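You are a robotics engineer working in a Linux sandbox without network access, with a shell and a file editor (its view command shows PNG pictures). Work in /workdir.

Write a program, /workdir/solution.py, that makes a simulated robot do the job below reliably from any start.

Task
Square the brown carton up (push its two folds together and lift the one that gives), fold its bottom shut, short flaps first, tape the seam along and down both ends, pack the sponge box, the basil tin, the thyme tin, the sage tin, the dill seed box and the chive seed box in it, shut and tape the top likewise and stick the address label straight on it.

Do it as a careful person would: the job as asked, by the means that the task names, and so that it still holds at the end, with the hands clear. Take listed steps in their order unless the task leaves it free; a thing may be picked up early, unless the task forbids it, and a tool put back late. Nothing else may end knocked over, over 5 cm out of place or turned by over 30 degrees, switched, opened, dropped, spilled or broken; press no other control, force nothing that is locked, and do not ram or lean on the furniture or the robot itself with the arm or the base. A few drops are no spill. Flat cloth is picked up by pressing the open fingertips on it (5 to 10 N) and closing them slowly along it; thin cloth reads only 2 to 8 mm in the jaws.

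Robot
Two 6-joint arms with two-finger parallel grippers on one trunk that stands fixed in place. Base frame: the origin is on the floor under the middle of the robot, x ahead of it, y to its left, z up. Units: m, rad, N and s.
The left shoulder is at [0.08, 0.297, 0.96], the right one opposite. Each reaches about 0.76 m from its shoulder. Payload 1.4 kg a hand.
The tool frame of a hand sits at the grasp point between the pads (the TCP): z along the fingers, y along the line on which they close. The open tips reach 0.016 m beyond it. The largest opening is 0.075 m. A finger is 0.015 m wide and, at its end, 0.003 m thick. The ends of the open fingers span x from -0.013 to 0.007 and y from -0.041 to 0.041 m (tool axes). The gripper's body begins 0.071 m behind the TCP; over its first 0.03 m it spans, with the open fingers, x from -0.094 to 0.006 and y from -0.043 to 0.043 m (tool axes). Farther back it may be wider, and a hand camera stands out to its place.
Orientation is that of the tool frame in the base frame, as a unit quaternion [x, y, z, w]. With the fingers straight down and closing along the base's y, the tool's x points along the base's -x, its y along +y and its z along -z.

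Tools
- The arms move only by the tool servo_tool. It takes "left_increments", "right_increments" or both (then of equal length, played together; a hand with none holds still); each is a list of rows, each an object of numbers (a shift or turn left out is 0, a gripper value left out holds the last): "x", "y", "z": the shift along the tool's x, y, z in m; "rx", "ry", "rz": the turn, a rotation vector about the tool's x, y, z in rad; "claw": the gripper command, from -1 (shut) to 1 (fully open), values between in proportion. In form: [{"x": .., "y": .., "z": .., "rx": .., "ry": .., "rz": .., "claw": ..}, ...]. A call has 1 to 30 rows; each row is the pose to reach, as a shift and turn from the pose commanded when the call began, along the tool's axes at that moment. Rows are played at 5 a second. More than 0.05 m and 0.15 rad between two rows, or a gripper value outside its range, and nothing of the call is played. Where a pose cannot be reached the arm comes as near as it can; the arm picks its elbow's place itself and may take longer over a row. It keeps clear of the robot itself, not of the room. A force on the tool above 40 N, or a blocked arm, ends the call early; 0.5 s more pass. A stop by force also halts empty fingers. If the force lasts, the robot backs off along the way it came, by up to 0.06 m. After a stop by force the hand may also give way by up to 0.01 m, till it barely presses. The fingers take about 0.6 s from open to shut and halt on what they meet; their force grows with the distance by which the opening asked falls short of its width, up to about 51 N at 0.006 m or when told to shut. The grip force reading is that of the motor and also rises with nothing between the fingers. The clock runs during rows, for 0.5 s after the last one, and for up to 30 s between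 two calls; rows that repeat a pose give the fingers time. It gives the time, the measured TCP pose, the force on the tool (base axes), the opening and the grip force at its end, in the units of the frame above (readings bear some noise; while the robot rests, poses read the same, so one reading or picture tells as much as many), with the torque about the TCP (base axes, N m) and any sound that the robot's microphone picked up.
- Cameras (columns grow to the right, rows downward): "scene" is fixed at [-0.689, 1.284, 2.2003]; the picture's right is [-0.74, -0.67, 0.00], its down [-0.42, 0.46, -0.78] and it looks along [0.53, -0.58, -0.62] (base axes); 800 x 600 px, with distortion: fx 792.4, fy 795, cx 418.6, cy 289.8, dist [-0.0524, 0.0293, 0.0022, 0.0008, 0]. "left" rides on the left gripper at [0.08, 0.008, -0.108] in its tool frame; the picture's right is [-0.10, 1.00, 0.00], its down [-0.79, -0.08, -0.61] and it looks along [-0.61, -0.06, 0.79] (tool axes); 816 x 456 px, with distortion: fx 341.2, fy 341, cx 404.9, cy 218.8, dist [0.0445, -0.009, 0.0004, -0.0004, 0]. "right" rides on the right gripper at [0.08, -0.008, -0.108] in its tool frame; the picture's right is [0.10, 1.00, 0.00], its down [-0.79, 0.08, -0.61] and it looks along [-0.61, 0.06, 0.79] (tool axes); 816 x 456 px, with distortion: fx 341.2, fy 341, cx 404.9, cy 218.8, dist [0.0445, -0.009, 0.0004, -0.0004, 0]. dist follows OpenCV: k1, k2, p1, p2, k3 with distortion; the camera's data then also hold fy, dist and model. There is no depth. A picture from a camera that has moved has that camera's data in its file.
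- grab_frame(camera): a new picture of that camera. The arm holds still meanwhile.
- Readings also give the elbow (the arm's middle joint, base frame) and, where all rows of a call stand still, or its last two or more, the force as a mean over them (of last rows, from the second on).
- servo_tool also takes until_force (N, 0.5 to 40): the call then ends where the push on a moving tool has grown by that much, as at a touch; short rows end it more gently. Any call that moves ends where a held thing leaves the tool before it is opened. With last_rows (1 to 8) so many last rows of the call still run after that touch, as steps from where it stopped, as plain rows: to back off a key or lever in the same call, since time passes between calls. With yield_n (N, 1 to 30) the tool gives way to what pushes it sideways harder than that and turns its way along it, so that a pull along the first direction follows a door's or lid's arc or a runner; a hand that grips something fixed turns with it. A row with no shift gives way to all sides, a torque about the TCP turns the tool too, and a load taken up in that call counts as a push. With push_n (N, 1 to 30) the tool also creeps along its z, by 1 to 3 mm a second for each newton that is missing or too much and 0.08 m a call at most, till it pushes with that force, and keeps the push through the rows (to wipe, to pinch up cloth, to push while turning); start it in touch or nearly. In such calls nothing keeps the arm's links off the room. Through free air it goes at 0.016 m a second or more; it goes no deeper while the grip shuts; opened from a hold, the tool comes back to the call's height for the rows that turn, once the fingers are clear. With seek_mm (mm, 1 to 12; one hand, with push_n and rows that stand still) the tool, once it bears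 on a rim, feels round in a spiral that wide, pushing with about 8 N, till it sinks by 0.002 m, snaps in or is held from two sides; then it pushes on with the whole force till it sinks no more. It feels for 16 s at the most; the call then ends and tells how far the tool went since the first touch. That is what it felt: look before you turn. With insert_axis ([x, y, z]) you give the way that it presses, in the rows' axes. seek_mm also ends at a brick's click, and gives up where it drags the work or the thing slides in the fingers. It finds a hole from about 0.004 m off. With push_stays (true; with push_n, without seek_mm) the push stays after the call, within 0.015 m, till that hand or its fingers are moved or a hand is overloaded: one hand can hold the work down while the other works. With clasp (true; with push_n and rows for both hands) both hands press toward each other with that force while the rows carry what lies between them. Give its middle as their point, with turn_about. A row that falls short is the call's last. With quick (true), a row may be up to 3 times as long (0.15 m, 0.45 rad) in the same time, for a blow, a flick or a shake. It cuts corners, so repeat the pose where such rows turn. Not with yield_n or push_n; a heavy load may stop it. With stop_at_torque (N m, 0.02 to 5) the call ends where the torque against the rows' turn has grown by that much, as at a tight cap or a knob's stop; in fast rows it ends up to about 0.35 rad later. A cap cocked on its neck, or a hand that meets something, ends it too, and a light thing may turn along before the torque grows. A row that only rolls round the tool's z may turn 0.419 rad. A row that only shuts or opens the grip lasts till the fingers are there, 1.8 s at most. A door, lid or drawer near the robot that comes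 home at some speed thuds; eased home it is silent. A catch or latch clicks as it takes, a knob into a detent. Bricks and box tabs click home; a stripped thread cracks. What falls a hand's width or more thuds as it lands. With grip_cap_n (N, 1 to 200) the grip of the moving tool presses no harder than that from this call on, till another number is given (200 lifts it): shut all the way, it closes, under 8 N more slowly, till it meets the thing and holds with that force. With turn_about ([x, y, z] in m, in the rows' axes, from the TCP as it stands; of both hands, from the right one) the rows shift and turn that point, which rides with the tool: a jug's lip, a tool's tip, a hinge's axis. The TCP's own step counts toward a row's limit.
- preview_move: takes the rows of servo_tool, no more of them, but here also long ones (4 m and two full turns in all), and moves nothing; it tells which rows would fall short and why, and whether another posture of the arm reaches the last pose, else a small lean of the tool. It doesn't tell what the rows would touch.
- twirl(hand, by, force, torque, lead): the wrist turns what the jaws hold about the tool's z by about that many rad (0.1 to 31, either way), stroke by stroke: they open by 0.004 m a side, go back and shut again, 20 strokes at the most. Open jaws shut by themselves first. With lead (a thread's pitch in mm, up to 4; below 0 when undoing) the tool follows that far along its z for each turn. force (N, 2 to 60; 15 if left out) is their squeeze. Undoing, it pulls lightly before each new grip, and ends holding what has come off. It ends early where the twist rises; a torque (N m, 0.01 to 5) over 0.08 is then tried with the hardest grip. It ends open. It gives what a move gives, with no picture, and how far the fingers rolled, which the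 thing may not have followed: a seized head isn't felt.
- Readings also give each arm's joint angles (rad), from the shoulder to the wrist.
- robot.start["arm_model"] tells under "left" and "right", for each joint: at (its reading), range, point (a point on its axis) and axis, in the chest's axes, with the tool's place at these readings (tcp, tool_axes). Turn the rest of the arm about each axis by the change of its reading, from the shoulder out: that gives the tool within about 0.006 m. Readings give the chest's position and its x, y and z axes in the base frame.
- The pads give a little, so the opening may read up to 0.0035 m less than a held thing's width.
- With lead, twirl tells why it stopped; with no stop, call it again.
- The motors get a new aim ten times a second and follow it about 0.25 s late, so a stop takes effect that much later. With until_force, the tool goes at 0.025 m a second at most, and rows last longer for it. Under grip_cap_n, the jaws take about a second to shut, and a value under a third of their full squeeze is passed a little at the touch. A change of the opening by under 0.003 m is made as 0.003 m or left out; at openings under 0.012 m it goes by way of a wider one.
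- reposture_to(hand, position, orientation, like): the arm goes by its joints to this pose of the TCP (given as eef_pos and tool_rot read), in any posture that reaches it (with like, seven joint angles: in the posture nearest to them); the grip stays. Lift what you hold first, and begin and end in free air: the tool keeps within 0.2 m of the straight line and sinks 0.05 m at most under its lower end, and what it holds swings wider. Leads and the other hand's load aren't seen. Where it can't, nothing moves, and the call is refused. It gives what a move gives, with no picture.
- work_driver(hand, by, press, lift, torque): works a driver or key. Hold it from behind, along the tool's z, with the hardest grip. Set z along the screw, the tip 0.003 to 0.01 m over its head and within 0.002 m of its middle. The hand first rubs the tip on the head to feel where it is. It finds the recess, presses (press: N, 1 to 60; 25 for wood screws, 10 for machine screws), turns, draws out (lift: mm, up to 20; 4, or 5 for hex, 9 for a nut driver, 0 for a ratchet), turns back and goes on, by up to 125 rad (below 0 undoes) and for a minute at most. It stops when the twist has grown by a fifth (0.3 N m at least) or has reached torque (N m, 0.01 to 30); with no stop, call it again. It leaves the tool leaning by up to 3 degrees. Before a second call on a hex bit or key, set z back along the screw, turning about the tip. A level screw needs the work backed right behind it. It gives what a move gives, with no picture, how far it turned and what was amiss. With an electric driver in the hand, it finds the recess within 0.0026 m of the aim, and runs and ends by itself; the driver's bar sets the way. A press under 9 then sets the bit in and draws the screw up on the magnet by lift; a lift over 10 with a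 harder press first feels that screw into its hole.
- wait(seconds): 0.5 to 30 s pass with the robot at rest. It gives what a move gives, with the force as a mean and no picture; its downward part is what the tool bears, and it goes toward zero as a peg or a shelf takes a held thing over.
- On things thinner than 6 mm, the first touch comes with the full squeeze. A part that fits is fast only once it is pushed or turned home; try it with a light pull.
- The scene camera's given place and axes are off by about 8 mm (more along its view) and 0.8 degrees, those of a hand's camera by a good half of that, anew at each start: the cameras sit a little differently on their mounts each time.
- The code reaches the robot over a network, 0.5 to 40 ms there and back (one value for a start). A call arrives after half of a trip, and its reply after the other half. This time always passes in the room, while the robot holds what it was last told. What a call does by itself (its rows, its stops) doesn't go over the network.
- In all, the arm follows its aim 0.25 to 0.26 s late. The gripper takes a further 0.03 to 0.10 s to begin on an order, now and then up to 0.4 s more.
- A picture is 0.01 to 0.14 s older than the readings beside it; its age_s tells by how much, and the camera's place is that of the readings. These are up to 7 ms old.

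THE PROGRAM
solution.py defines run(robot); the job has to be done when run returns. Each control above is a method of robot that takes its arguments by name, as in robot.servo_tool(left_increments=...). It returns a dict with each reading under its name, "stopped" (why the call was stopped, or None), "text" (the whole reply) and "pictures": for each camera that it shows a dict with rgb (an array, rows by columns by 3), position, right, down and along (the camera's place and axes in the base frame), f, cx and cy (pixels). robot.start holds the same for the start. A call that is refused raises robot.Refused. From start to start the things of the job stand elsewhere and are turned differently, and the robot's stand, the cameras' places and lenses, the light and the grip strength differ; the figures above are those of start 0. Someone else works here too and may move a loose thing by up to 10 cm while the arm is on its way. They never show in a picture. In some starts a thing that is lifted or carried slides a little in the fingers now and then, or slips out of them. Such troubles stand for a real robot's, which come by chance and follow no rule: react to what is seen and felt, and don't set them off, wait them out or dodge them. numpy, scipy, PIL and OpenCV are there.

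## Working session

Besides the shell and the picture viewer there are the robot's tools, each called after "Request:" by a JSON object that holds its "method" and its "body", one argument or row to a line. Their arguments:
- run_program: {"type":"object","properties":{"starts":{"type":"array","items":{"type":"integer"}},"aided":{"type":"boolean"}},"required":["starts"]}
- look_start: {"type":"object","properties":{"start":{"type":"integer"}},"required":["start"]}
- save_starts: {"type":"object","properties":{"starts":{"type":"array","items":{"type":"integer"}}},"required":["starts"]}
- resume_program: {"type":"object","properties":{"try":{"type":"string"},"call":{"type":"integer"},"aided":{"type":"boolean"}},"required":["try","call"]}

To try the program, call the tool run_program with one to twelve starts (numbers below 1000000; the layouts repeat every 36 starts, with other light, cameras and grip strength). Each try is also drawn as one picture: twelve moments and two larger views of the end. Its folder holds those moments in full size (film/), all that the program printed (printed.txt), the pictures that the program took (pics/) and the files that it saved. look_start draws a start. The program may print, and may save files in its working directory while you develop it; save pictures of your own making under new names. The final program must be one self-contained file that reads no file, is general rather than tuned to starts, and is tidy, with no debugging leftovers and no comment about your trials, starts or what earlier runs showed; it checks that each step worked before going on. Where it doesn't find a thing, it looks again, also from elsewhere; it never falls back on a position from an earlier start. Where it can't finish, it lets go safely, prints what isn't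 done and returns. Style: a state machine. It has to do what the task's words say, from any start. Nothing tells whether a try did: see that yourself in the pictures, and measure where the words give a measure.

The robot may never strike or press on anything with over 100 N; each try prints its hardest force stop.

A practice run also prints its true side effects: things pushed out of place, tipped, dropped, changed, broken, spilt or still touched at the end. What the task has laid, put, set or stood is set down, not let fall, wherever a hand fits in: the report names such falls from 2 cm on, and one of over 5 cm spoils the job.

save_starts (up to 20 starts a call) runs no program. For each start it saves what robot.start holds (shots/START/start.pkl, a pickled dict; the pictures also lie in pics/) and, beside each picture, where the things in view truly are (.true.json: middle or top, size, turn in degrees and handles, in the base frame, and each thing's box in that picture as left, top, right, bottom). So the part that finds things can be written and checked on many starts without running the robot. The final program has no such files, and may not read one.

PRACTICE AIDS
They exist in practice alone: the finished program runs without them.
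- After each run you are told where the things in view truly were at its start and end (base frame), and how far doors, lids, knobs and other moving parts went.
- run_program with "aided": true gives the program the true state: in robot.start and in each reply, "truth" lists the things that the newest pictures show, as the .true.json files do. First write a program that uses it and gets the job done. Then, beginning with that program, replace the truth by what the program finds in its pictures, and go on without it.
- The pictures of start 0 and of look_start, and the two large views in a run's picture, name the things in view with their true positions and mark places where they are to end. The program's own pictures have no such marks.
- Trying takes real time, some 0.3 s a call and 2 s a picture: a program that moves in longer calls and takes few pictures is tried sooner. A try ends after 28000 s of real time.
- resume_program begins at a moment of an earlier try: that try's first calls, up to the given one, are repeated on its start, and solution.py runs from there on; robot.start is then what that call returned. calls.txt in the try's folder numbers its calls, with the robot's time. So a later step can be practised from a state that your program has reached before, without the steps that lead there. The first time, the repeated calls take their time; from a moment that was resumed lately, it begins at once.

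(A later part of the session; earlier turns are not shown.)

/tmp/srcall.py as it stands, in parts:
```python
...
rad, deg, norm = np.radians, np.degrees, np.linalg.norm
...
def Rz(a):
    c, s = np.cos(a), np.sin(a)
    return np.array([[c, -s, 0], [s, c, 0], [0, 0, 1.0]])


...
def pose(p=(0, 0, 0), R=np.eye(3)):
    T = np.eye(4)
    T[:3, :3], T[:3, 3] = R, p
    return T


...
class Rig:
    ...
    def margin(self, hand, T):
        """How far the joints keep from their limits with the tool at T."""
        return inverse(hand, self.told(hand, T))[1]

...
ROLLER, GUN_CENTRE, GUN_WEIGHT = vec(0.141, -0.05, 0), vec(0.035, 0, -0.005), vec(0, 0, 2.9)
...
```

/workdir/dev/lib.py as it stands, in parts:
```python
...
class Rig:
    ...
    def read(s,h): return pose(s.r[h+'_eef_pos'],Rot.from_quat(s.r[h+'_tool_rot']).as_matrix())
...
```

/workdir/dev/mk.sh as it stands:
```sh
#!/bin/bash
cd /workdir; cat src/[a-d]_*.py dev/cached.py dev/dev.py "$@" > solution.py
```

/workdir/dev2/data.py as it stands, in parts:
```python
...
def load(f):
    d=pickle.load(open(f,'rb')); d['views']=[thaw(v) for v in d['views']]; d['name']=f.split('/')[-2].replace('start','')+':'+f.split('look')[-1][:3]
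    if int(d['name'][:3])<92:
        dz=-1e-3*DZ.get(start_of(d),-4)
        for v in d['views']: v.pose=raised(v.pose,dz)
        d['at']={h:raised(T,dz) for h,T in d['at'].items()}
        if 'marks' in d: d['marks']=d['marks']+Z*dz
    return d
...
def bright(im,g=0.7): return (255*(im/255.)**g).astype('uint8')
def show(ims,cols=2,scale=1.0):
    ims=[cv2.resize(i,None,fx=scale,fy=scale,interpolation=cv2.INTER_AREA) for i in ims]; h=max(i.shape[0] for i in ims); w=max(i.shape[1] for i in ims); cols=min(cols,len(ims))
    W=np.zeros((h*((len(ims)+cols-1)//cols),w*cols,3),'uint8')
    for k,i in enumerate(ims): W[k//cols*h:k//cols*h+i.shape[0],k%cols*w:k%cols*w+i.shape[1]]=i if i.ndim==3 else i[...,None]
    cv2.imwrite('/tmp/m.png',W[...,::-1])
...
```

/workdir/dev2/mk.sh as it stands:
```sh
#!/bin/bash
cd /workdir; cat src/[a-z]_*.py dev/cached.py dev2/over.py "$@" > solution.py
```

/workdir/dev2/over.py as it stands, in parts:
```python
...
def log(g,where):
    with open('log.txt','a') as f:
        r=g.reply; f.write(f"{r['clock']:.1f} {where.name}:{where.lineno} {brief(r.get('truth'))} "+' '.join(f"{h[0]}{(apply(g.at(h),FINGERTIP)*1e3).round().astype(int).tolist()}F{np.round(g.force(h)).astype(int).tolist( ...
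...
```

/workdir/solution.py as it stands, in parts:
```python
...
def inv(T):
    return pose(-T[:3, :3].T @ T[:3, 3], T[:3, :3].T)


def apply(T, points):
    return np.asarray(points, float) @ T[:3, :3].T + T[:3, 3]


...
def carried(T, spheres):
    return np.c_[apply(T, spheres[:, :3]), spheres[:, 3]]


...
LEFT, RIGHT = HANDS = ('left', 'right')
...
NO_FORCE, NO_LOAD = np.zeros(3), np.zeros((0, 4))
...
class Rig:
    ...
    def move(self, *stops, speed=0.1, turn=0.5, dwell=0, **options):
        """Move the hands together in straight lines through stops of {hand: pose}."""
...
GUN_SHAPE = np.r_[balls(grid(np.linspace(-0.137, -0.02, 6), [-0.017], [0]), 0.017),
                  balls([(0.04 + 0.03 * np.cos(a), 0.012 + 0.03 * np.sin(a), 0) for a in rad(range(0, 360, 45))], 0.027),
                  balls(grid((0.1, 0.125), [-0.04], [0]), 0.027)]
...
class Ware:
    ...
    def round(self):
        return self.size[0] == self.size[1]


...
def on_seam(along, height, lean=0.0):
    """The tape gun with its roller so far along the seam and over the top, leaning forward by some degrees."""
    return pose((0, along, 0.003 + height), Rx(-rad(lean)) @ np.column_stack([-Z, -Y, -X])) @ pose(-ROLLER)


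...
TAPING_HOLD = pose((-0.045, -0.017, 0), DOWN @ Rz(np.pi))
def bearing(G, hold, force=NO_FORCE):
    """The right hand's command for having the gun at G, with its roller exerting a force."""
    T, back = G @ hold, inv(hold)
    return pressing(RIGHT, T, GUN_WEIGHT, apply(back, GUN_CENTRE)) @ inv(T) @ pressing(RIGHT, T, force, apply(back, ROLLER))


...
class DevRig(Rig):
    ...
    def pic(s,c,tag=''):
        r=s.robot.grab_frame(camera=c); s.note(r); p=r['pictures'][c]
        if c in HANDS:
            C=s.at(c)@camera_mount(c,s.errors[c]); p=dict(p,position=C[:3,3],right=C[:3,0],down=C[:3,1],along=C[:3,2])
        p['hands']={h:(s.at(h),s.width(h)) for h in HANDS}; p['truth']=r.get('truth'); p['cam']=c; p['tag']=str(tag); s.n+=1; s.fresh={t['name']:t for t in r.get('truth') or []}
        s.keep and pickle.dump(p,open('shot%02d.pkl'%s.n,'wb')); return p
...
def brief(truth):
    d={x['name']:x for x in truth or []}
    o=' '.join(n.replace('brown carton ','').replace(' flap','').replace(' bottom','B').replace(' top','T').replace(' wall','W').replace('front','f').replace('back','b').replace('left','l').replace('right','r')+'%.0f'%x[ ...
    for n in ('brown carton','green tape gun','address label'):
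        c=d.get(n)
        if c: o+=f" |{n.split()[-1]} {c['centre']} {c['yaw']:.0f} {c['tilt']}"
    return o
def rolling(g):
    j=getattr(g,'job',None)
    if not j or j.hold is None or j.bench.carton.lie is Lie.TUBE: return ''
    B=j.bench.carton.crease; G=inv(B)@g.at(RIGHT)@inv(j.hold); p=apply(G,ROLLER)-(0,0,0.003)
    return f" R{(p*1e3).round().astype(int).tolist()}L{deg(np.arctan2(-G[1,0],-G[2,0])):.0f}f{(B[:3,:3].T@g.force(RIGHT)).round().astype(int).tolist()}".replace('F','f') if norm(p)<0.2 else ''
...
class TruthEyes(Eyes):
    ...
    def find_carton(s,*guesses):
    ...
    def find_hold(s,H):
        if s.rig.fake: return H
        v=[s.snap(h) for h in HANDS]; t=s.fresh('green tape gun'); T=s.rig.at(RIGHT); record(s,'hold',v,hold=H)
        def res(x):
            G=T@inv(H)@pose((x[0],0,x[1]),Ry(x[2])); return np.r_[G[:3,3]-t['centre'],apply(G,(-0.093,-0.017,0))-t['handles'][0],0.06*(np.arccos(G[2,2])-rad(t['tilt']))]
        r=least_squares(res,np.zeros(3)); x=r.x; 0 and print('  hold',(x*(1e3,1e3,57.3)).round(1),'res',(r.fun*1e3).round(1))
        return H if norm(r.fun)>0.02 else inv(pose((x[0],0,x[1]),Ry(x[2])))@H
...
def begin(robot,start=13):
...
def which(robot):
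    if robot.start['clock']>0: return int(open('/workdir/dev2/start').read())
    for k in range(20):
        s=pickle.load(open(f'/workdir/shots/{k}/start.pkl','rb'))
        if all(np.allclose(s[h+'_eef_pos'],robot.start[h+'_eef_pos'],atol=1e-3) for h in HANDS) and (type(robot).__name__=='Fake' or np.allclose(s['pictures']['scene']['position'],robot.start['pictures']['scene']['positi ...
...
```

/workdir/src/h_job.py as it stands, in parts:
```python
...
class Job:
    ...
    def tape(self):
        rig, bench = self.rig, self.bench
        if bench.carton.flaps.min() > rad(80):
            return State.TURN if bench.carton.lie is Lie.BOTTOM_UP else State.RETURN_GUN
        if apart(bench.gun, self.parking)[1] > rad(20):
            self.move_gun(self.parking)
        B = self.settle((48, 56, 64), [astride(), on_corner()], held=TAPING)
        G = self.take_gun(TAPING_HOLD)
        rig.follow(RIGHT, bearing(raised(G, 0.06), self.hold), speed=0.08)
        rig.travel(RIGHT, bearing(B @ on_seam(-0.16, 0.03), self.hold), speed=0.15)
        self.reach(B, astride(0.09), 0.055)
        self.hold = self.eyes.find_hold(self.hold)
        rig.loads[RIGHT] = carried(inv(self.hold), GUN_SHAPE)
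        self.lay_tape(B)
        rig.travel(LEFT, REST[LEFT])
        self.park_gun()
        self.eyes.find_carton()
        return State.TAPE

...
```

```bash
cd /workdir; for r in 088_start16 086_start7; do echo $r; grep "lay_tape" runs/$r/log.txt | sed -E 's/ [a-z]+[BTW][-0-9]+//g; s/\|label.*l\[/l[/; s/lay_tape//; s/w[0-9]+//g' | cut -c1-170 > /tmp/a.txt; n=$(wc -l < /tmp/a.txt); sed -n "$((n/2-9)),$((n/2-2))p" /tmp/a.txt; echo; tail -11 /tmp/a.txt | head -9; done; ls runs/091_start18/film; grep -n "56[0-9]\.\|55[5-9]\." runs/091_start18/calls.txt | cut -c1-100
```

```text
088_start16
543.8 :1664 |carton [0.294, 0.011, 0.866] -51 90 |gun [0.477, -0.072, 1.029] -136 82 l[411, 86, 948]F[5, 0, 0] r[478, -45, 1066]F[0, 0, -4]
546.3 :1665 |carton [0.294, 0.011, 0.866] -51 90 |gun [0.477, -0.072, 1.029] -136 82 l[407, 92, 915]F[-1, -1, 19] r[477, -45, 1066]F[-1, -1, -6]
554.2 :1666 |carton [0.245, 0.113, 0.862] -69 89 |gun [0.289, 0.096, 1.031] -55 84 l[407, 92, 915]F[0, 0, 18] r[270, 144, 1035]F[3, -12, 0]
557.7 :1667 |carton [0.247, 0.114, 0.862] -69 89 |gun [0.271, 0.126, 1.04] -48 90 l[407, 92, 915]F[0, -1, 19] r[255, 169, 1044]F[-1, -2, 2]
560.4 :1668 |carton [0.247, 0.114, 0.862] -69 89 |gun [0.274, 0.125, 1.017] -47 91 l[407, 92, 915]F[0, 0, 19] r[258, 168, 1011]F[-1, 2, 12]
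562.4 :1670 |carton [0.255, 0.117, 0.863] -69 89 |gun [0.299, 0.104, 1.039] -46 93 l[406, 92, 914]F[0, -1, 18] r[282, 147, 1042]F[0, 2, 9]
563.9 :1670 |carton [0.259, 0.118, 0.862] -69 89 |gun [0.323, 0.071, 1.024] -53 90 l[406, 93, 913]F[0, 0, 18] r[306, 119, 1035]F[2, -3, 3]
566.2 :1671 |carton [0.234, 0.167, 0.861] -77 88 |gun [0.279, 0.111, 1.027] -54 87 l[407, 93, 913]F[1, -1, 18] r[260, 159, 1038]F[2, -11, 0]

1246.9 :1663 |carton [0.475, 0.118, 0.792] -38 90 |gun [0.516, -0.01, 1.0] -29 90 l[397, 83, 906]F[0, 0, -2] r[508, 14, 1035]F[1, -1, 5]
1250.3 :1664 |carton [0.475, 0.118, 0.792] -38 90 |gun [0.516, -0.01, 1.0] -29 90 l[423, 135, 876]F[0, 0, 3] r[508, 14, 1035]F[1, -1, 4]
1252.8 :1665 |carton [0.475, 0.118, 0.792] -38 90 |gun [0.515, -0.01, 1.0] -29 90 l[421, 141, 841]F[0, 0, 21] r[508, 14, 1035]F[0, 0, 5]
1260.7 :1666 |carton [0.475, 0.118, 0.792] -38 90 |gun [0.289, 0.159, 0.978] -40 89 l[421, 141, 841]F[0, -1, 20] r[263, 201, 987]F[1, -5, 4]
1264.2 :1667 |carton [0.475, 0.118, 0.792] -38 90 |gun [0.263, 0.181, 0.961] -36 91 l[421, 141, 841]F[-1, -1, 18] r[242, 218, 973]F[-7, 2, 1]
1266.9 :1668 |carton [0.475, 0.118, 0.792] -38 90 |gun [0.265, 0.183, 0.904] -36 90 l[421, 141, 841]F[1, 0, 19] r[243, 220, 917]F[-5, 0, 0]
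1268.8 :1670 |carton [0.475, 0.118, 0.792] -38 90 |gun [0.287, 0.167, 0.917] -36 91 l[421, 141, 841]F[-1, -1, 20] r[269, 201, 939]F[-6, 7, -5]
1270.4 :1670 |carton [0.475, 0.118, 0.792] -37 90 |gun [0.3, 0.16, 0.93] -33 92 l[421, 141, 841]F[0, 0, 19] r[283, 191, 956]F[-7, 9, -2]
1272.8 :1671 |carton [0.475, 0.118, 0.792] -37 90 |gun [0.268, 0.181, 0.934] -38 89 l[421, 141, 841]F[0, -1, 19] r[244, 219, 958]F[0, 0, -9]
086_start7
519.3 :1398 |carton [0.356, -0.045, 0.866] -43 90 |gun [0.489, -0.064, 1.074] -33 91 l[412, 86, 949]F[6, -2, 0] r[484, -40, 1111]F[3, 0, 6]
521.8 :1399 |carton [0.356, -0.045, 0.866] -43 90 |gun [0.489, -0.064, 1.074] -33 90 l[406, 92, 914]F[-1, 0, 19] r[484, -40, 1111]F[2, 0, 5]
529.7 :1400 |carton [0.356, -0.044, 0.866] -43 90 |gun [0.282, 0.129, 1.052] -45 89 l[406, 92, 914]F[0, -1, 20] r[257, 171, 1060]F[0, -3, 4]
533.2 :1401 |carton [0.356, -0.044, 0.866] -43 90 |gun [0.26, 0.152, 1.037] -42 91 l[406, 92, 914]F[-1, -1, 20] r[240, 188, 1049]F[-6, 8, 0]
536.0 :1402 |carton [0.376, -0.032, 0.865] -42 90 |gun [0.256, 0.162, 1.024] -36 96 l[405, 92, 913]F[0, 0, 19] r[234, 197, 1027]F[-10, 6, 13]
537.9 :1404 |carton [0.384, -0.036, 0.865] -41 91 |gun [0.282, 0.138, 1.045] -34 98 l[405, 93, 912]F[0, -1, 18] r[262, 171, 1058]F[-9, 2, 12]
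539.4 :1404 |carton [0.384, -0.036, 0.865] -41 91 |gun [0.298, 0.123, 1.056] -33 98 l[405, 93, 912]F[0, -1, 19] r[280, 155, 1075]F[-9, 6, 13]
541.8 :1405 |carton [0.382, -0.038, 0.866] -41 91 |gun [0.262, 0.149, 1.018] -46 89 l[407, 93, 913]F[-1, 0, 18] r[241, 187, 1039]F[0, -4, -4]

1223.9 :1397 |carton [0.474, 0.118, 0.792] -38 90 |gun [0.516, -0.01, 1.0] -26 91 l[397, 83, 907]F[-2, 2, -3] r[507, 14, 1042]F[3, 0, 4]
1228.9 :1398 |carton [0.474, 0.118, 0.792] -38 90 |gun [0.515, -0.01, 1.0] -26 91 l[424, 132, 878]F[0, -1, 0] r[507, 14, 1042]F[2, 0, 3]
1231.4 :1399 |carton [0.474, 0.118, 0.792] -38 90 |gun [0.515, -0.01, 1.0] -26 91 l[419, 140, 842]F[-1, -1, 18] r[506, 14, 1042]F[2, -1, 4]
1239.3 :1400 |carton [0.474, 0.118, 0.792] -38 90 |gun [0.292, 0.164, 0.979] -40 89 l[419, 139, 841]F[-1, -1, 20] r[259, 206, 991]F[0, -5, 4]
1242.9 :1401 |carton [0.474, 0.118, 0.792] -38 90 |gun [0.267, 0.186, 0.962] -37 91 l[419, 139, 841]F[0, 0, 20] r[239, 222, 977]F[-7, 6, -1]
1245.6 :1402 |carton [0.474, 0.118, 0.792] -38 90 |gun [0.268, 0.187, 0.907] -37 91 l[419, 139, 841]F[0, -1, 20] r[239, 223, 923]F[-6, 2, -1]
1247.7 :1404 |carton [0.474, 0.118, 0.792] -38 90 |gun [0.289, 0.17, 0.919] -36 91 l[419, 139, 841]F[0, -1, 20] r[265, 203, 945]F[-6, 6, -6]
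1249.3 :1404 |carton [0.474, 0.118, 0.792] -38 90 |gun [0.301, 0.163, 0.93] -34 92 l[419, 139, 841]F[0, -1, 19] r[279, 193, 961]F[-5, 7, -4]
1251.6 :1405 |carton [0.474, 0.118, 0.792] -38 90 |gun [0.271, 0.185, 0.94] -38 90 l[419, 139, 841]F[0, 0, 19] r[242, 221, 968]F[0, -3, -6]
00_0s.png
01_45s.png
02_83s.png
03_112s.png
04_189s.png
05_281s.png
06_399s.png
07_556s.png
08_781s.png
09_923s.png
10_1083s.png
11_1217s.png
239:239 555.5 s servo_tool
240:240 557.0 s servo_tool
241:241 558.8 s servo_tool
242:242 560.3 s servo_tool
243:243 562.2 s servo_tool
244:244 563.8 s servo_tool
245:245 566.1 s servo_tool
246:246 568.2 s servo_tool
```

```bash
cd /workdir; python - <<'E'
import cv2
a=cv2.imread('runs/091_start18/film/07_556s.png'); print(a.shape)
cv2.imwrite('/tmp/m.png',cv2.resize(a,None,fx=1.3,fy=1.3))
E
cat dev2/x3.py; cat dev2/x10.py | head -20; sed -n 236,240p runs/091_start18/calls.txt
```

```text
(400, 640, 3)
def run(robot):
    job=begin(robot,which(robot)); job.eyes.find_carton(); drive(job,[State.DONE],repeats=3)
    for h in HANDS: job.rig.travel(h,REST[h])
def quick(robot):
    start=which(robot); g=DevRig(robot); b=Bench(g); job=Job(g,b,TruthEyes(g,b)); e=pickle.load(open(f'/workdir/dev2/err{start}.pkl','rb')); g.calibrate([e[h] for h in HANDS]); furnish(job,start); return job,start
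def folds(angle,force,p,gap=0.0,height=0.0):
    rl,rh,ll,lh=p
    stop=vec(-0.01,0.112+gap,lh); fold=vec(-0.01,-0.11-gap-0.152*np.cos(angle),rh+max(0.152*np.sin(angle-rad(2)),0))
    push,seat=unit(stop-fold)*force,-Z*(2+force/5)*(height==0)*(lh<0.002)
    return {LEFT:(fingertip(stop+Z*height,leaning(LEFT,ll,-0.15)),seat-push),RIGHT:(fingertip(fold+Z*height,leaning(RIGHT,rl,-0.15)),push)}
def run(robot):
    job,start=quick(robot); g=job.rig; b=job.bench
    g.travel(RIGHT,REST[RIGHT]); tube=job.eyes.find_carton(); goal=job.site(tube,(-10,0,10),SQUARING); job.drag(goal)
    print('dragged off',(apply(inv(goal),b.carton.place[:3,3])*1e3).round(),round(deg(apart(goal,b.carton.place)[1])))
    def now():
        t=g.truth; c=t['brown carton']; return standing_at(*c['centre'][:2],wrap(rad(c['yaw']+90),np.pi)),t['brown carton left wall']['now'],c['tilt']
    rng=np.random.default_rng(start); out=[]
    P=grid((0.15,0.3,0.45),(0.0045,0.0065,0.0085),(0.3,0.55),(0.001,)); P=np.r_[rng.permutation(P),rng.permutation(P)]
    C0=now()[0]; job.reach(C0,folds(0,0,P[0],0.012,0.05)); tip=lambda h: apply(g.at(h),FINGERTIP); off=None; bad=0
    for p in P:
        try:
            C,o,_=now(); e=apply(inv(C0),C[:3,3])[1]
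            if abs(e)>0.03: print('walked',len(out)); break
236 552.0 s servo_tool
237 553.3 s servo_tool
238 554.2 s servo_tool
239 555.5 s servo_tool
240 557.0 s servo_tool
```

View /tmp/m.png

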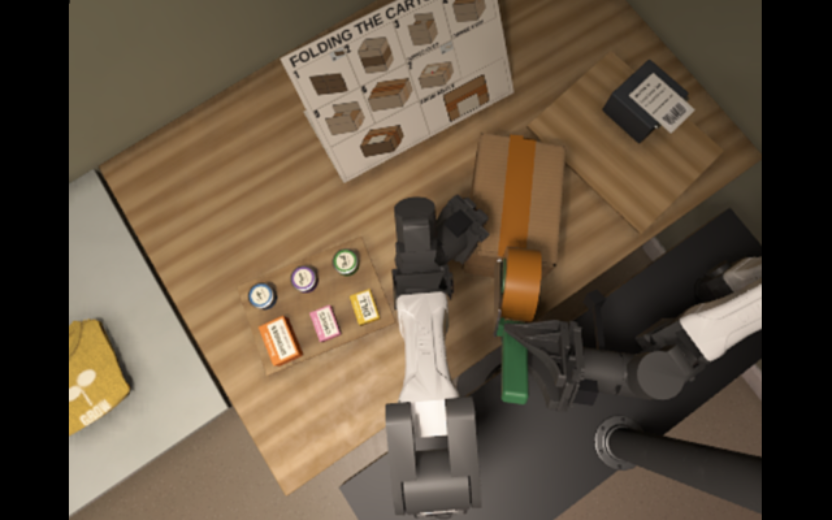

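```bash
cd /workdir; echo 18 > dev2/start; cat > dev2/x12.py <<'E'
def run(robot):
    job=begin(robot,which(robot)); g=job.rig; e=job.eyes; e.round_carton=lambda c:[]; g.pic('scene'); B=e.find_carton().crease
    job.hold=e.find_hold(TAPING_HOLD); g.loads[RIGHT]=carried(inv(job.hold),GUN_SHAPE); g.keep=True
    def gun(along,height,lean=0,push=NO_FORCE): return {RIGHT:bearing(B@on_seam(along,height,lean),job.hold,B[:3,:3]@push)}
    def tell(tag):
        g.pic('left',tag); t=g.truth['green tape gun']; c=g.truth['brown carton']; print(tag,rolling(g),'gun',(apply(inv(B),t['centre'])*1e3).round(),t['tilt'],'front',(apply(inv(B),c['centre'])*1e3).round(),c['yaw'],c['tilt'],brief(list(g.truth.values())).split('|')[0])
    print([ (k,v['centre']) for k,v in g.truth.items() if 'tape' in k or 'wall' in k])
    tell('start'); g.move(gun(0.128,-0.012,52),speed=0.03,dwell=2); tell('near')
    g.move(gun(0.125,-0.012,52,-3*Y),speed=0.03,dwell=2); tell('3N')
    for z in (-0.02,-0.028,-0.036): g.move(gun(0.125,z,52,-4*Y),speed=0.03,dwell=2); tell(z)
    g.pic('scene')
E
dev2/mk.sh dev2/x12.py; python -c "import ast;ast.parse(open('solution.py').read())"
```

```text
(no output)
```

Request:
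{"method": "resume_program", "body": {
  "try": "091_start18",
  "call": 239,
  "aided": true
}}

```text
start 18: the program ran to its end; ended at 563 s after 16 calls; force stops 0; side effects: pa gun is still touched; carton back bottom is still touched; picture: runs/094_start18/film.png
truly, at the start (base frame, m): brown carton middle [0.374, -0.009, 0.742], turned -89.0 degrees; sponge box middle [0.443, 0.404, 0.77], turned -9.0 degrees; brown carton inside top [0.329, -0.01, 0.818], turned -89.0 degrees; basil tin middle [0.504, 0.218, 0.765], turned -20.0 degrees; thyme tin middle [0.522, 0.304, 0.765], turned -12.0 degrees; sage tin middle [0.54, 0.39, 0.765], turned -4.0 degrees; dill seed box middle [0.409, 0.236, 0.761], turned -14.0 degrees; chive seed box middle [0.425, 0.316, 0.761], turned -12.0 degrees; address label middle [0.407, -0.489, 0.824], turned -81.0 degrees; brown carton front bottom flap middle [0.285, -0.011, 0.742], turned to 0.0 degrees (shut 90.0, open 0.0); brown carton left bottom flap middle [0.288, 0.024, 0.748], turned to 0.0 degrees (shut 90.0, open 0.0); brown carton back bottom flap middle [0.289, -0.161, 0.751], turned to 0.0 degrees (shut 90.0, open 0.0); brown carton left wall middle [0.373, 0.026, 0.748], turned to 2.0 degrees (shut 90.0, open 0.0); brown carton back wall middle [0.377, -0.159, 0.751], turned to 178.0 degrees (shut 90.0, open 0.0); brown carton left top flap middle [0.458, 0.028, 0.748], turned to 0.0 degrees (shut 90.0, open 0.0); brown carton front top flap middle [0.463, -0.007, 0.742], turned to 0.0 degrees (shut 90.0, open 0.0)
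truly, at the end (base frame, m): brown carton middle [0.347, -0.14, 0.866], turned -42.0 degrees; sponge box middle [0.443, 0.404, 0.77], turned -9.0 degrees; brown carton inside top [0.398, -0.083, 0.91], turned -42.0 degrees; basil tin middle [0.504, 0.218, 0.765], turned -20.0 degrees; thyme tin middle [0.522, 0.304, 0.765], turned -12.0 degrees; sage tin middle [0.54, 0.39, 0.765], turned -4.0 degrees; dill seed box middle [0.409, 0.236, 0.761], turned -14.0 degrees; chive seed box middle [0.425, 0.316, 0.761], turned -12.0 degrees; address label middle [0.407, -0.489, 0.824], turned -81.0 degrees; brown carton left bottom flap middle [0.345, -0.037, 0.912], turned to 90.8 degrees (shut 90.0, open 0.0); green tape gun middle [0.238, 0.05, 1.034], turned -39.0 degrees; brown carton back bottom flap middle [0.429, -0.058, 0.916], turned to 90.4 degrees (shut 90.0, open 0.0); brown carton left wall middle [0.317, -0.011, 0.866], turned to 87.4 degrees (shut 90.0, open 0.0); brown carton back wall middle [0.454, -0.03, 0.865], turned to 92.6 degrees (shut 90.0, open 0.0); brown carton front bottom flap middle [0.373, -0.112, 0.916], turned to 90.3 degrees (shut 90.0, open 0.0); brown carton right bottom flap middle [0.457, -0.133, 0.908], turned to 96.7 degrees (shut 90.0, open 0.0)
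truly, parts that move: brown carton front bottom flap turns from 90 (shut) to 0 (open) degrees: 0 at the start, -1.5 to 90.4 on the way, 90.3 at the end; brown carton left bottom flap turns from 90 (shut) to 0 (open) degrees: 0 at the start, 0 to 149.5 on the way, 90.8 at the end; brown carton back bottom flap turns from 90 (shut) to 0 (open) degrees: 0 at the start, -1.5 to 90.5 on the way, 90.4 at the end; brown carton left wall turns from 90 (shut) to 0 (open) degrees: 2 at the start, 2 to 135.1 on the way, 87.4 at the end; brown carton back wall turns from 90 (shut) to 0 (open) degrees: 178 at the start, 45 to 178 on the way, 92.6 at the end; brown carton left top flap turns from 90 (shut) to 0 (open) degrees: 0 at the start, 0 to 0 on the way, 0 at the end; brown carton front top flap turns from 90 (shut) to 0 (open) degrees: 0 at the start, -0.4 to 1.5 on the way, 0.5 at the end; brown carton back top flap turns from 90 (shut) to 0 (open) degrees: 0 at the start, 0 to 4 on the way, 0.4 at the end
no mark 555.5 [0.2213, 0.0746, 1.0352] []
[('brown carton left wall', [0.309, -0.02, 0.866]), ('brown carton back wall', [0.446, -0.039, 0.866]), ('green tape gun', [0.236, 0.044, 1.038]), ('tape board', [0.402, -0.421, 0.744]), ('brown carton right wall', [0.414, -0.195, 0.866])]
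start  R[-1, 131, -8]L52f[0, 1, -1] gun [ -2. 209. 122.] 90 front [-76.   3. -50.] -42.0 90 bB90 bT0 bW93 fB90 fT1 lB91 lT0 lW87 rB97 rT-0 rW88 
near  R[1, 130, -11]L52f[-1, 0, 0] gun [ -0. 210. 119.] 90 front [-76.   3. -50.] -42.0 90 bB90 bT0 bW93 fB90 fT1 lB91 lT0 lW87 rB97 rT-0 rW88 
3N  R[1, 127, -10]L52f[-1, 6, -2] gun [  0. 208. 121.] 90 front [-75.   3. -50.] -42.0 90 bB90 bT0 bW93 fB90 fT1 lB91 lT0 lW87 rB97 rT-0 rW88 
-0.02  R[5, 125, -9]L52f[-1, 7, 4] gun [  0. 208. 121.] 92 front [-72.   3. -50.] -42.0 90 bB90 bT0 bW93 fB90 fT1 lB91 lT0 lW87 rB97 rT-0 rW88 
-0.028  R[10, 125, -9]L53f[-2, 7, 6] gun [  2. 210. 120.] 93 front [-68.   3. -50.] -42.0 90 bB90 bT0 bW93 fB90 fT1 lB91 lT0 lW87 rB97 rT-0 rW88 
-0.036  R[14, 125, -10]L54f[-1, 9, 8] gun [  4. 212. 118.] 94 front [-64.   4. -50.] -42.0 90 bB90 bT0 bW93 fB90 fT1 lB91 lT0 lW87 rB97 rT-0 rW88
```

```bash
cd /workdir; cat > /tmp/t11.py <<'E'
from data import *
ims=[]
for k in sorted(glob.glob('/workdir/runs/094_start18/shot*.pkl')):
    p=pickle.load(open(k,'rb')); print(k,p['cam'],p['tag'])
    if p['tag'] in('start','3N','-0.036') or p['cam']=='scene': ims.append(bright(p['rgb'],0.6) if p['cam']!='scene' else cv2.resize(p['rgb'][150:378,250:658],None,fx=2,fy=2))
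show(ims,2,1)
E
dev2/py /tmp/t11.py
```

```text
/workdir/runs/094_start18/shot02.pkl left start
/workdir/runs/094_start18/shot03.pkl left near
/workdir/runs/094_start18/shot04.pkl left 3N
/workdir/runs/094_start18/shot05.pkl left -0.02
/workdir/runs/094_start18/shot06.pkl left -0.028
/workdir/runs/094_start18/shot07.pkl left -0.036
/workdir/runs/094_start18/shot08.pkl scene 
```

View /tmp/m.png

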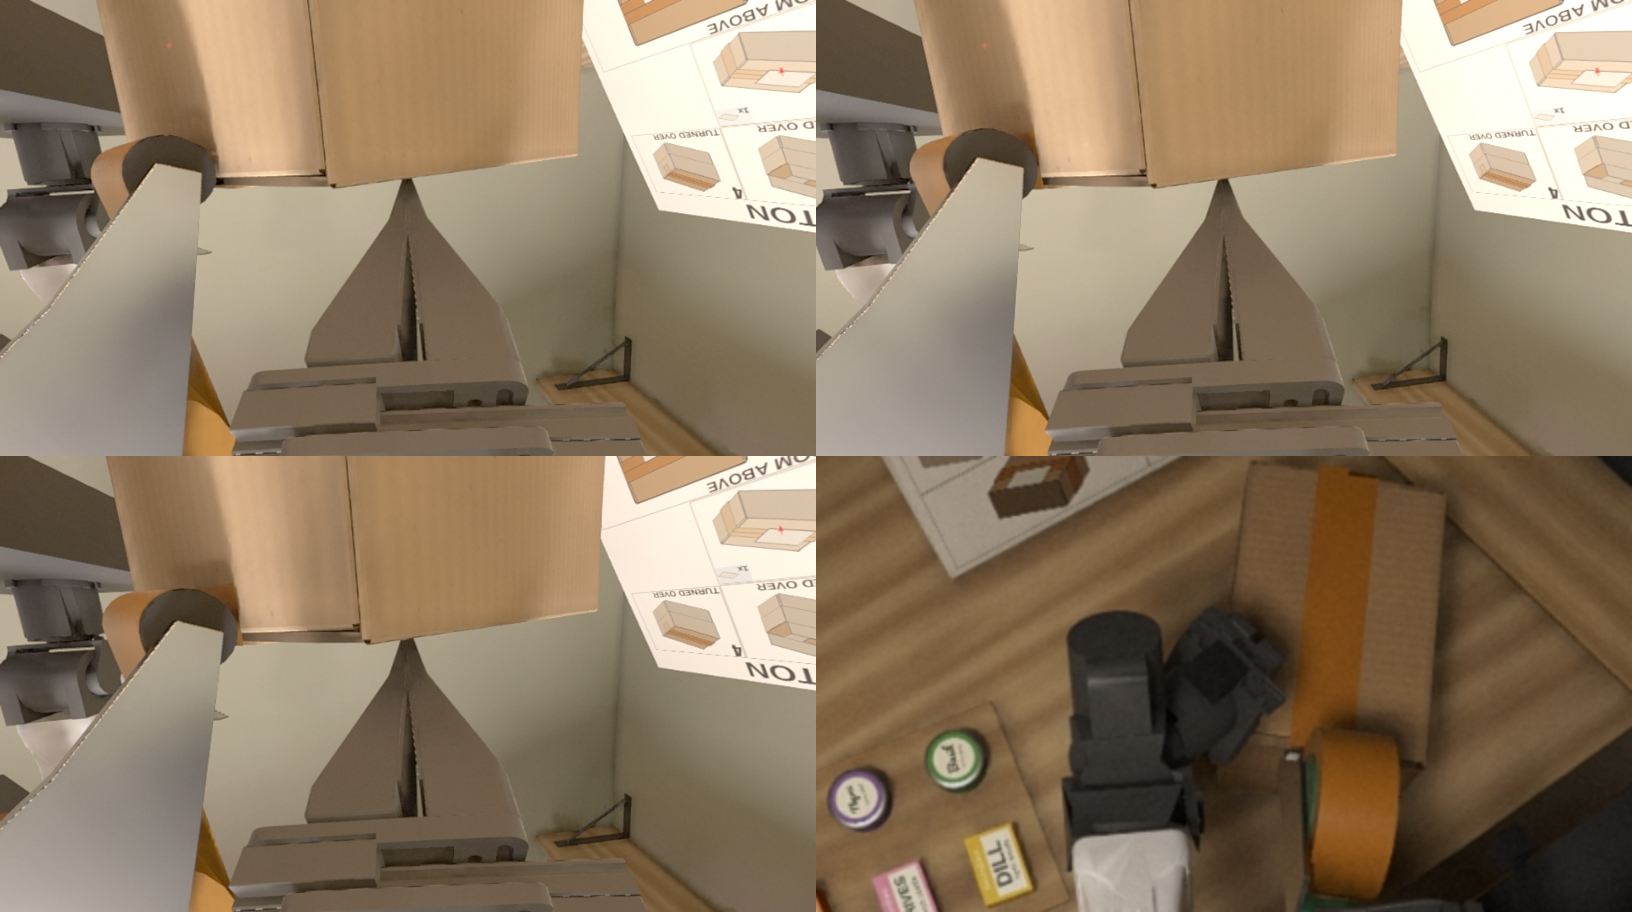

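```bash
cd /workdir; cat > dev2/x12.py <<'E'
def run(robot):
    job=begin(robot,which(robot)); g=job.rig; e=job.eyes; e.round_carton=lambda c:[]; g.pic('scene'); B=e.find_carton().crease
    job.hold=e.find_hold(TAPING_HOLD); g.loads[RIGHT]=carried(inv(job.hold),GUN_SHAPE)
    def gun(along,height,lean=0,push=NO_FORCE,yaw=0):
        G=on_seam(along,height,lean); p=apply(G,ROLLER); G=pose(p,Rz(rad(yaw)))@pose(-p)@G
        return {RIGHT:bearing(B@G,job.hold,B[:3,:3]@push)}
    def tell(tag):
        c=g.truth['brown carton']; print(tag,rolling(g),'front',(apply(inv(B),c['centre'])*1e3).round()[:2],end=' | ')
    for yaw,lean,z0 in ((8,52,-0.012),(4,52,-0.012),(0,60,-0.012),(0,52,-0.022),(0,52,-0.012)):
        print(yaw,lean,z0,round(g.margin(RIGHT,gun(0.125,-0.06,lean,yaw=yaw)[RIGHT]),2),end=': ')
        g.move(gun(0.136,z0-0.01,lean,yaw=yaw),gun(0.133,z0,lean,yaw=yaw),speed=0.04,dwell=1)
        g.move(gun(0.125,z0,lean,-5.5*Y,yaw),speed=0.03,dwell=2); tell('')
        g.move(gun(0.125,-0.04,lean,-5.5*Y,yaw),speed=0.03,dwell=2); tell('')
        g.move(gun(0.14,-0.04,lean,yaw=yaw),speed=0.04); print()
E
dev2/mk.sh dev2/x12.py
```

```text
(no output)
```

Request:
{"method": "resume_program", "body": {
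  "try": "091_start18",
  "call": 239,
  "aided": true
}}

```text
start 18: the program ran to its end; ended at 592 s after 24 calls; force stops 0; side effects: pa gun is still touched; carton back bottom is still touched; picture: runs/095_start18/film.png
truly, at the start (base frame, m): brown carton middle [0.374, -0.009, 0.742], turned -89.0 degrees; sponge box middle [0.443, 0.404, 0.77], turned -9.0 degrees; brown carton inside top [0.329, -0.01, 0.818], turned -89.0 degrees; basil tin middle [0.504, 0.218, 0.765], turned -20.0 degrees; thyme tin middle [0.522, 0.304, 0.765], turned -12.0 degrees; sage tin middle [0.54, 0.39, 0.765], turned -4.0 degrees; dill seed box middle [0.409, 0.236, 0.761], turned -14.0 degrees; chive seed box middle [0.425, 0.316, 0.761], turned -12.0 degrees; address label middle [0.407, -0.489, 0.824], turned -81.0 degrees; brown carton front bottom flap middle [0.285, -0.011, 0.742], turned to 0.0 degrees (shut 90.0, open 0.0); brown carton left bottom flap middle [0.288, 0.024, 0.748], turned to 0.0 degrees (shut 90.0, open 0.0); brown carton back bottom flap middle [0.289, -0.161, 0.751], turned to 0.0 degrees (shut 90.0, open 0.0); brown carton left wall middle [0.373, 0.026, 0.748], turned to 2.0 degrees (shut 90.0, open 0.0); brown carton back wall middle [0.377, -0.159, 0.751], turned to 178.0 degrees (shut 90.0, open 0.0); brown carton left top flap middle [0.458, 0.028, 0.748], turned to 0.0 degrees (shut 90.0, open 0.0); brown carton front top flap middle [0.463, -0.007, 0.742], turned to 0.0 degrees (shut 90.0, open 0.0)
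truly, at the end (base frame, m): brown carton middle [0.354, -0.148, 0.867], turned -40.0 degrees; sponge box middle [0.443, 0.404, 0.77], turned -9.0 degrees; brown carton inside top [0.403, -0.089, 0.911], turned -40.0 degrees; basil tin middle [0.504, 0.218, 0.765], turned -20.0 degrees; thyme tin middle [0.522, 0.304, 0.765], turned -12.0 degrees; sage tin middle [0.54, 0.39, 0.765], turned -4.0 degrees; dill seed box middle [0.409, 0.236, 0.761], turned -14.0 degrees; chive seed box middle [0.425, 0.316, 0.761], turned -12.0 degrees; address label middle [0.407, -0.489, 0.824], turned -81.0 degrees; brown carton left bottom flap middle [0.348, -0.045, 0.912], turned to 91.0 degrees (shut 90.0, open 0.0); green tape gun middle [0.23, 0.05, 1.003], turned -44.0 degrees; brown carton back bottom flap middle [0.433, -0.064, 0.916], turned to 90.4 degrees (shut 90.0, open 0.0); brown carton left wall middle [0.32, -0.02, 0.866], turned to 87.5 degrees (shut 90.0, open 0.0); brown carton back wall middle [0.457, -0.034, 0.866], turned to 92.5 degrees (shut 90.0, open 0.0); brown carton front bottom flap middle [0.379, -0.119, 0.917], turned to 90.2 degrees (shut 90.0, open 0.0); brown carton right bottom flap middle [0.464, -0.137, 0.909], turned to 96.7 degrees (shut 90.0, open 0.0)
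truly, parts that move: brown carton front bottom flap turns from 90 (shut) to 0 (open) degrees: 0 at the start, 0 to 90.3 on the way, 90.2 at the end; brown carton left bottom flap turns from 90 (shut) to 0 (open) degrees: 0 at the start, 0 to 91 on the way, 91 at the end; brown carton back bottom flap turns from 90 (shut) to 0 (open) degrees: 0 at the start, 0 to 90.4 on the way, 90.4 at the end; brown carton left wall turns from 90 (shut) to 0 (open) degrees: 2 at the start, 2 to 87.5 on the way, 87.5 at the end; brown carton back wall turns from 90 (shut) to 0 (open) degrees: 178 at the start, 92.5 to 178 on the way, 92.5 at the end; brown carton left top flap turns from 90 (shut) to 0 (open) degrees: 0 at the start, 0 to 0 on the way, 0 at the end; brown carton front top flap turns from 90 (shut) to 0 (open) degrees: 0 at the start, 0 to 0 on the way, 0 at the end; brown carton right bottom flap turns from 90 (shut) to 0 (open) degrees: 96.7 at the start, 96.7 to 96.7 on the way, 96.7 at the end
no mark 555.5 [0.2213, 0.0746, 1.0352] []
8 52 -0.012 0.33:   R[1, 123, -8]L51f[4, 8, 0] front [-71.  -2.] |   R[14, 119, -10]L55f[-2, 9, 7] front [-57.  -6.] | 
4 52 -0.012 0.39:   R[-6, 118, -12]L52f[0, 7, -1] front [-67.  -7.] |   R[-5, 119, -40]L52f[0, 6, 0] front [-67.  -7.] | 
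0 60 -0.012 0.32:   R[-7, 119, -12]L61f[1, 9, -5] front [-67.  -7.] |   R[-5, 119, -38]L61f[-1, 5, 1] front [-67.  -7.] | 
0 52 -0.022 0.44:   R[-5, 119, -23]L53f[3, 7, -4] front [-65.  -7.] |   R[-5, 119, -39]L53f[0, 6, -1] front [-65.  -7.] | 
0 52 -0.012 0.44:   R[-6, 119, -12]L53f[1, 9, -3] front [-65.  -8.] |   R[-5, 119, -39]L53f[0, 6, -1] front [-65.  -8.] |
```

```bash
cd /workdir; python - <<'E'
s=open('dev2/x12.py').read()
i=s.index("    for yaw,lean,z0")
s=s[:i]+'''    g.keep=True
    for z in (-0.016,-0.022): g.move(gun(0.133,z,52),speed=0.04,dwell=2); tell('free')
    g.pic('left'); print()
    for z in (-0.022,-0.04,-0.06): g.move(gun(0.125,z,52,-5.5*Y),speed=0.03,dwell=2); tell(z); g.pic('left')
    for lean in (40,33): g.move(gun(0.125,-0.06,lean,-5.5*Y),speed=0.04,turn=0.25,dwell=2); tell(lean)
    g.pic('left'); g.move(gun(0.135,-0.06,36),gun(0.155,-0.04,40),speed=0.05); g.pic('left'); g.move(gun(0.16,0.035,45),speed=0.05); g.pic('left')
'''
open('dev2/x12.py','w').write(s)
E
dev2/mk.sh dev2/x12.py
cat > dev2/sm.py <<'E'
from data import *
ps=[pickle.load(open(k,'rb')) for k in sorted(glob.glob(f'/workdir/runs/{sys.argv[1]}*/shot*.pkl'))]; x0,x1,y0,y1=map(int,sys.argv[2].split(','))
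show([bright(p['rgb'],0.6)[y0:y1,x0:x1] for p in ps],int(sys.argv[3]),float(sys.argv[4]))
E
```

```text
(no output)
```

Request:
{"method": "resume_program", "body": {
  "try": "091_start18",
  "call": 239,
  "aided": true
}}

```text
start 18: the program ran to its end; ended at 572 s after 20 calls; force stops 0; side effects: pa gun is still touched; carton back bottom is still touched; picture: runs/096_start18/film.png
truly, at the start (base frame, m): brown carton middle [0.374, -0.009, 0.742], turned -89.0 degrees; sponge box middle [0.443, 0.404, 0.77], turned -9.0 degrees; brown carton inside top [0.329, -0.01, 0.818], turned -89.0 degrees; basil tin middle [0.504, 0.218, 0.765], turned -20.0 degrees; thyme tin middle [0.522, 0.304, 0.765], turned -12.0 degrees; sage tin middle [0.54, 0.39, 0.765], turned -4.0 degrees; dill seed box middle [0.409, 0.236, 0.761], turned -14.0 degrees; chive seed box middle [0.425, 0.316, 0.761], turned -12.0 degrees; address label middle [0.407, -0.489, 0.824], turned -81.0 degrees; brown carton front bottom flap middle [0.285, -0.011, 0.742], turned to 0.0 degrees (shut 90.0, open 0.0); brown carton left bottom flap middle [0.288, 0.024, 0.748], turned to 0.0 degrees (shut 90.0, open 0.0); brown carton back bottom flap middle [0.289, -0.161, 0.751], turned to 0.0 degrees (shut 90.0, open 0.0); brown carton left wall middle [0.373, 0.026, 0.748], turned to 2.0 degrees (shut 90.0, open 0.0); brown carton back wall middle [0.377, -0.159, 0.751], turned to 178.0 degrees (shut 90.0, open 0.0); brown carton left top flap middle [0.458, 0.028, 0.748], turned to 0.0 degrees (shut 90.0, open 0.0); brown carton front top flap middle [0.463, -0.007, 0.742], turned to 0.0 degrees (shut 90.0, open 0.0)
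truly, at the end (base frame, m): brown carton middle [0.34, -0.151, 0.866], turned -41.0 degrees; sponge box middle [0.443, 0.404, 0.77], turned -9.0 degrees; brown carton inside top [0.391, -0.093, 0.911], turned -41.0 degrees; basil tin middle [0.504, 0.218, 0.765], turned -20.0 degrees; thyme tin middle [0.522, 0.304, 0.765], turned -12.0 degrees; sage tin middle [0.54, 0.39, 0.765], turned -4.0 degrees; dill seed box middle [0.409, 0.236, 0.761], turned -14.0 degrees; chive seed box middle [0.425, 0.316, 0.761], turned -12.0 degrees; address label middle [0.407, -0.489, 0.824], turned -81.0 degrees; green tape gun middle [0.221, 0.052, 1.087], turned -52.0 degrees; brown carton left bottom flap middle [0.337, -0.048, 0.913], turned to 91.0 degrees (shut 90.0, open 0.0); brown carton back bottom flap middle [0.421, -0.069, 0.917], turned to 90.4 degrees (shut 90.0, open 0.0); brown carton back wall middle [0.446, -0.04, 0.866], turned to 92.5 degrees (shut 90.0, open 0.0); brown carton left wall middle [0.309, -0.021, 0.866], turned to 87.5 degrees (shut 90.0, open 0.0); brown carton front bottom flap middle [0.365, -0.122, 0.917], turned to 90.3 degrees (shut 90.0, open 0.0); brown carton right bottom flap middle [0.45, -0.143, 0.909], turned to 96.7 degrees (shut 90.0, open 0.0)
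truly, parts that move: brown carton front bottom flap turns from 90 (shut) to 0 (open) degrees: 0 at the start, 0 to 90.3 on the way, 90.3 at the end; brown carton left bottom flap turns from 90 (shut) to 0 (open) degrees: 0 at the start, 0 to 91 on the way, 91 at the end; brown carton back bottom flap turns from 90 (shut) to 0 (open) degrees: 0 at the start, 0 to 90.4 on the way, 90.4 at the end; brown carton left wall turns from 90 (shut) to 0 (open) degrees: 2 at the start, 2 to 87.5 on the way, 87.5 at the end; brown carton back wall turns from 90 (shut) to 0 (open) degrees: 178 at the start, 92.5 to 178 on the way, 92.5 at the end; brown carton left top flap turns from 90 (shut) to 0 (open) degrees: 0 at the start, 0 to 0 on the way, 0 at the end; brown carton front top flap turns from 90 (shut) to 0 (open) degrees: 0 at the start, 0 to 0 on the way, 0 at the end; brown carton right bottom flap turns from 90 (shut) to 0 (open) degrees: 96.7 at the start, 96.7 to 96.7 on the way, 96.7 at the end
no mark 555.5 [0.2213, 0.0746, 1.0352] []
free  R[0, 131, -11]L53f[-2, 0, -1] front [-75.   3.] | free  R[3, 130, -12]L53f[-1, 1, 3] front [-72.   3.] | 
-0.022  R[6, 123, -9]L53f[1, 13, 2] front [-71.   2.] | -0.04  R[15, 122, -10]L55f[0, 11, 8] front [-67.   2.] | -0.06  R[25, 123, -13]L58f[-1, 13, 12] front [-65.   1.] | 40  R[31, 121, -9]L44f[1, 9, 10] front [-64.   2.] | 33  R[35, 119, -6]L36f[1, 8, 11] front [-61.   2.] |
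```

```bash
cd /workdir; dev2/py dev2/sm.py 096 0,420,0,330 4 0.9
```

```text
(no output)
```

View /tmp/m.png

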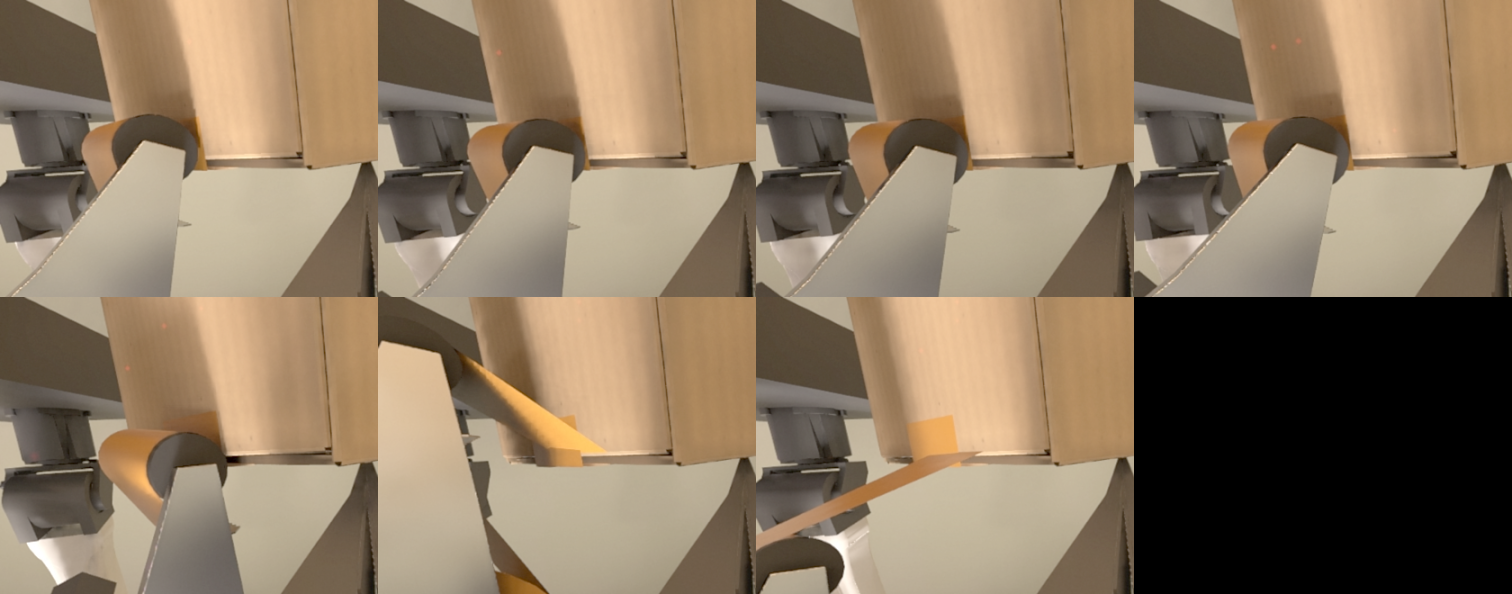

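```bash
cd /workdir; python - <<'E'
import glob,re
for f in sorted(glob.glob('runs/0[6-9]*/log.txt')):
    L=[l for l in open(f) if ' lay_tape' in l]
    rows=[]
    for l in L:
        m=re.search(r'\|carton \[([^]]*)\] (-?\d+).*\|gun \[([^]]*)\] (-?\d+) (\d+).* r\[([^]]*)\]F\[([^]]*)\]',l)
        if m: rows.append((float(l.split()[0]),eval(m[1]),int(m[2]),eval(m[3]),int(m[5]),eval(m[7])))
    groups=[]
    for r in rows:
        if not groups or r[0]-groups[-1][-1][0]>60: groups.append([])
        groups[-1].append(r)
    for g in groups:
        top=0.916 if g[0][1][2]>0.83 else 0.843
        k=min(range(len(g)//2,len(g)),key=lambda i:g[i][3][2]) if len(g)>3 else 0
        print(f.split('/')[1],'bottom' if top>0.9 else 'top   ',len(g),'gun z',[round((r[3][2]-top)*1e3) for r in g[-9:]],'Fz',[r[5][2] for r in g[-9:]])
E
grep -n "sound" runs/08[5-9]*/printed.txt runs/091*/printed.txt | cut -c1-300 | head
```

```text
071_start12 bottom 17 gun z [158, 137, 121, 110, 133, 143, 108, 108, 108] Fz [3, 3, 0, 12, 13, 12, -4, -4, -4]
071_start12 top    17 gun z [157, 137, 120, 67, 79, 87, 101, 101, 101] Fz [5, 2, -1, 0, -5, -3, -6, -7, -7]
072_start12 top    17 gun z [157, 137, 120, 67, 77, 88, 102, 102, 102] Fz [3, 2, -1, 0, -4, -2, -8, -6, -6]
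073_start12 top    17 gun z [157, 136, 119, 66, 78, 88, 101, 101, 101] Fz [4, 1, -3, 0, -6, -3, -7, -7, -6]
084_start0 bottom 17 gun z [157, 137, 123, 109, 131, 141, 97, 97, 189] Fz [4, 3, -1, 12, 10, 10, -1, -2, -8]
085_start0 top    17 gun z [156, 137, 116, 63, 75, 86, 95, 95, 194] Fz [4, 5, -4, 0, -6, -2, -4, -5, -5]
086_start2 bottom 17 gun z [156, 138, 122, 110, 131, 141, 107, 107, 197] Fz [2, 3, -1, 12, 11, 11, -5, -4, -6]
086_start2 top    17 gun z [155, 137, 120, 70, 82, 90, 99, 99, 196] Fz [2, 4, -1, 0, -6, -3, -8, -8, -5]
086_start3 bottom 17 gun z [157, 136, 133, 118, 140, 148, 108, 108, 202] Fz [1, -3, 4, 16, 12, 12, -5, -4, -6]
086_start5 top    17 gun z [156, 137, 120, 66, 76, 88, 94, 94, 192] Fz [3, 3, 1, 0, -5, -3, -8, -7, -5]
086_start7 bottom 17 gun z [158, 136, 121, 108, 129, 140, 102, 102, 189] Fz [5, 4, 0, 13, 12, 13, -4, -4, -6]
086_start7 top    17 gun z [157, 136, 119, 64, 76, 87, 97, 97, 192] Fz [4, 4, -1, -1, -6, -4, -6, -5, -7]
088_start16 bottom 17 gun z [113, 115, 124, 101, 123, 108, 111, 100, 188] Fz [-6, 0, 2, 12, 9, 3, 0, -2, -3]
088_start16 top    17 gun z [157, 135, 118, 61, 74, 87, 91, 91, 191] Fz [5, 4, 1, 0, -5, -2, -9, -8, -7]
088_start3 bottom 17 gun z [158, 135, 121, 98, 122, 136, 98, 98, 185] Fz [4, 4, 1, 13, 14, 15, -4, -4, -5]
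088_start3 top    17 gun z [117, 120, 125, 101, 122, 115, 100, 99, 190] Fz [-4, 3, 2, 10, 7, 3, -4, -4, -6]
091_start18 bottom 30 gun z [122, 123, 118, 113, 132, 142, 102, 101, 190] Fz [-2, 1, 9, 12, 11, 10, -4, -4, -6]
091_start19 bottom 14 gun z [128, 140, 162, 161, 161, 156, 157, 157, 157] Fz [-7, -5, -8, -3, -3, 7, 6, 5, 4]
091_start19 top    13 gun z [126, 130, 140, 162, 161, 155, 156, 156, 156] Fz [-8, -8, -5, -7, -4, 8, 5, 4, 4]
091_start3 bottom 33 gun z [121, 121, 117, 112, 131, 140, 92, 92, 193] Fz [-1, 2, 6, 9, 6, 7, -5, -5, -7]
```

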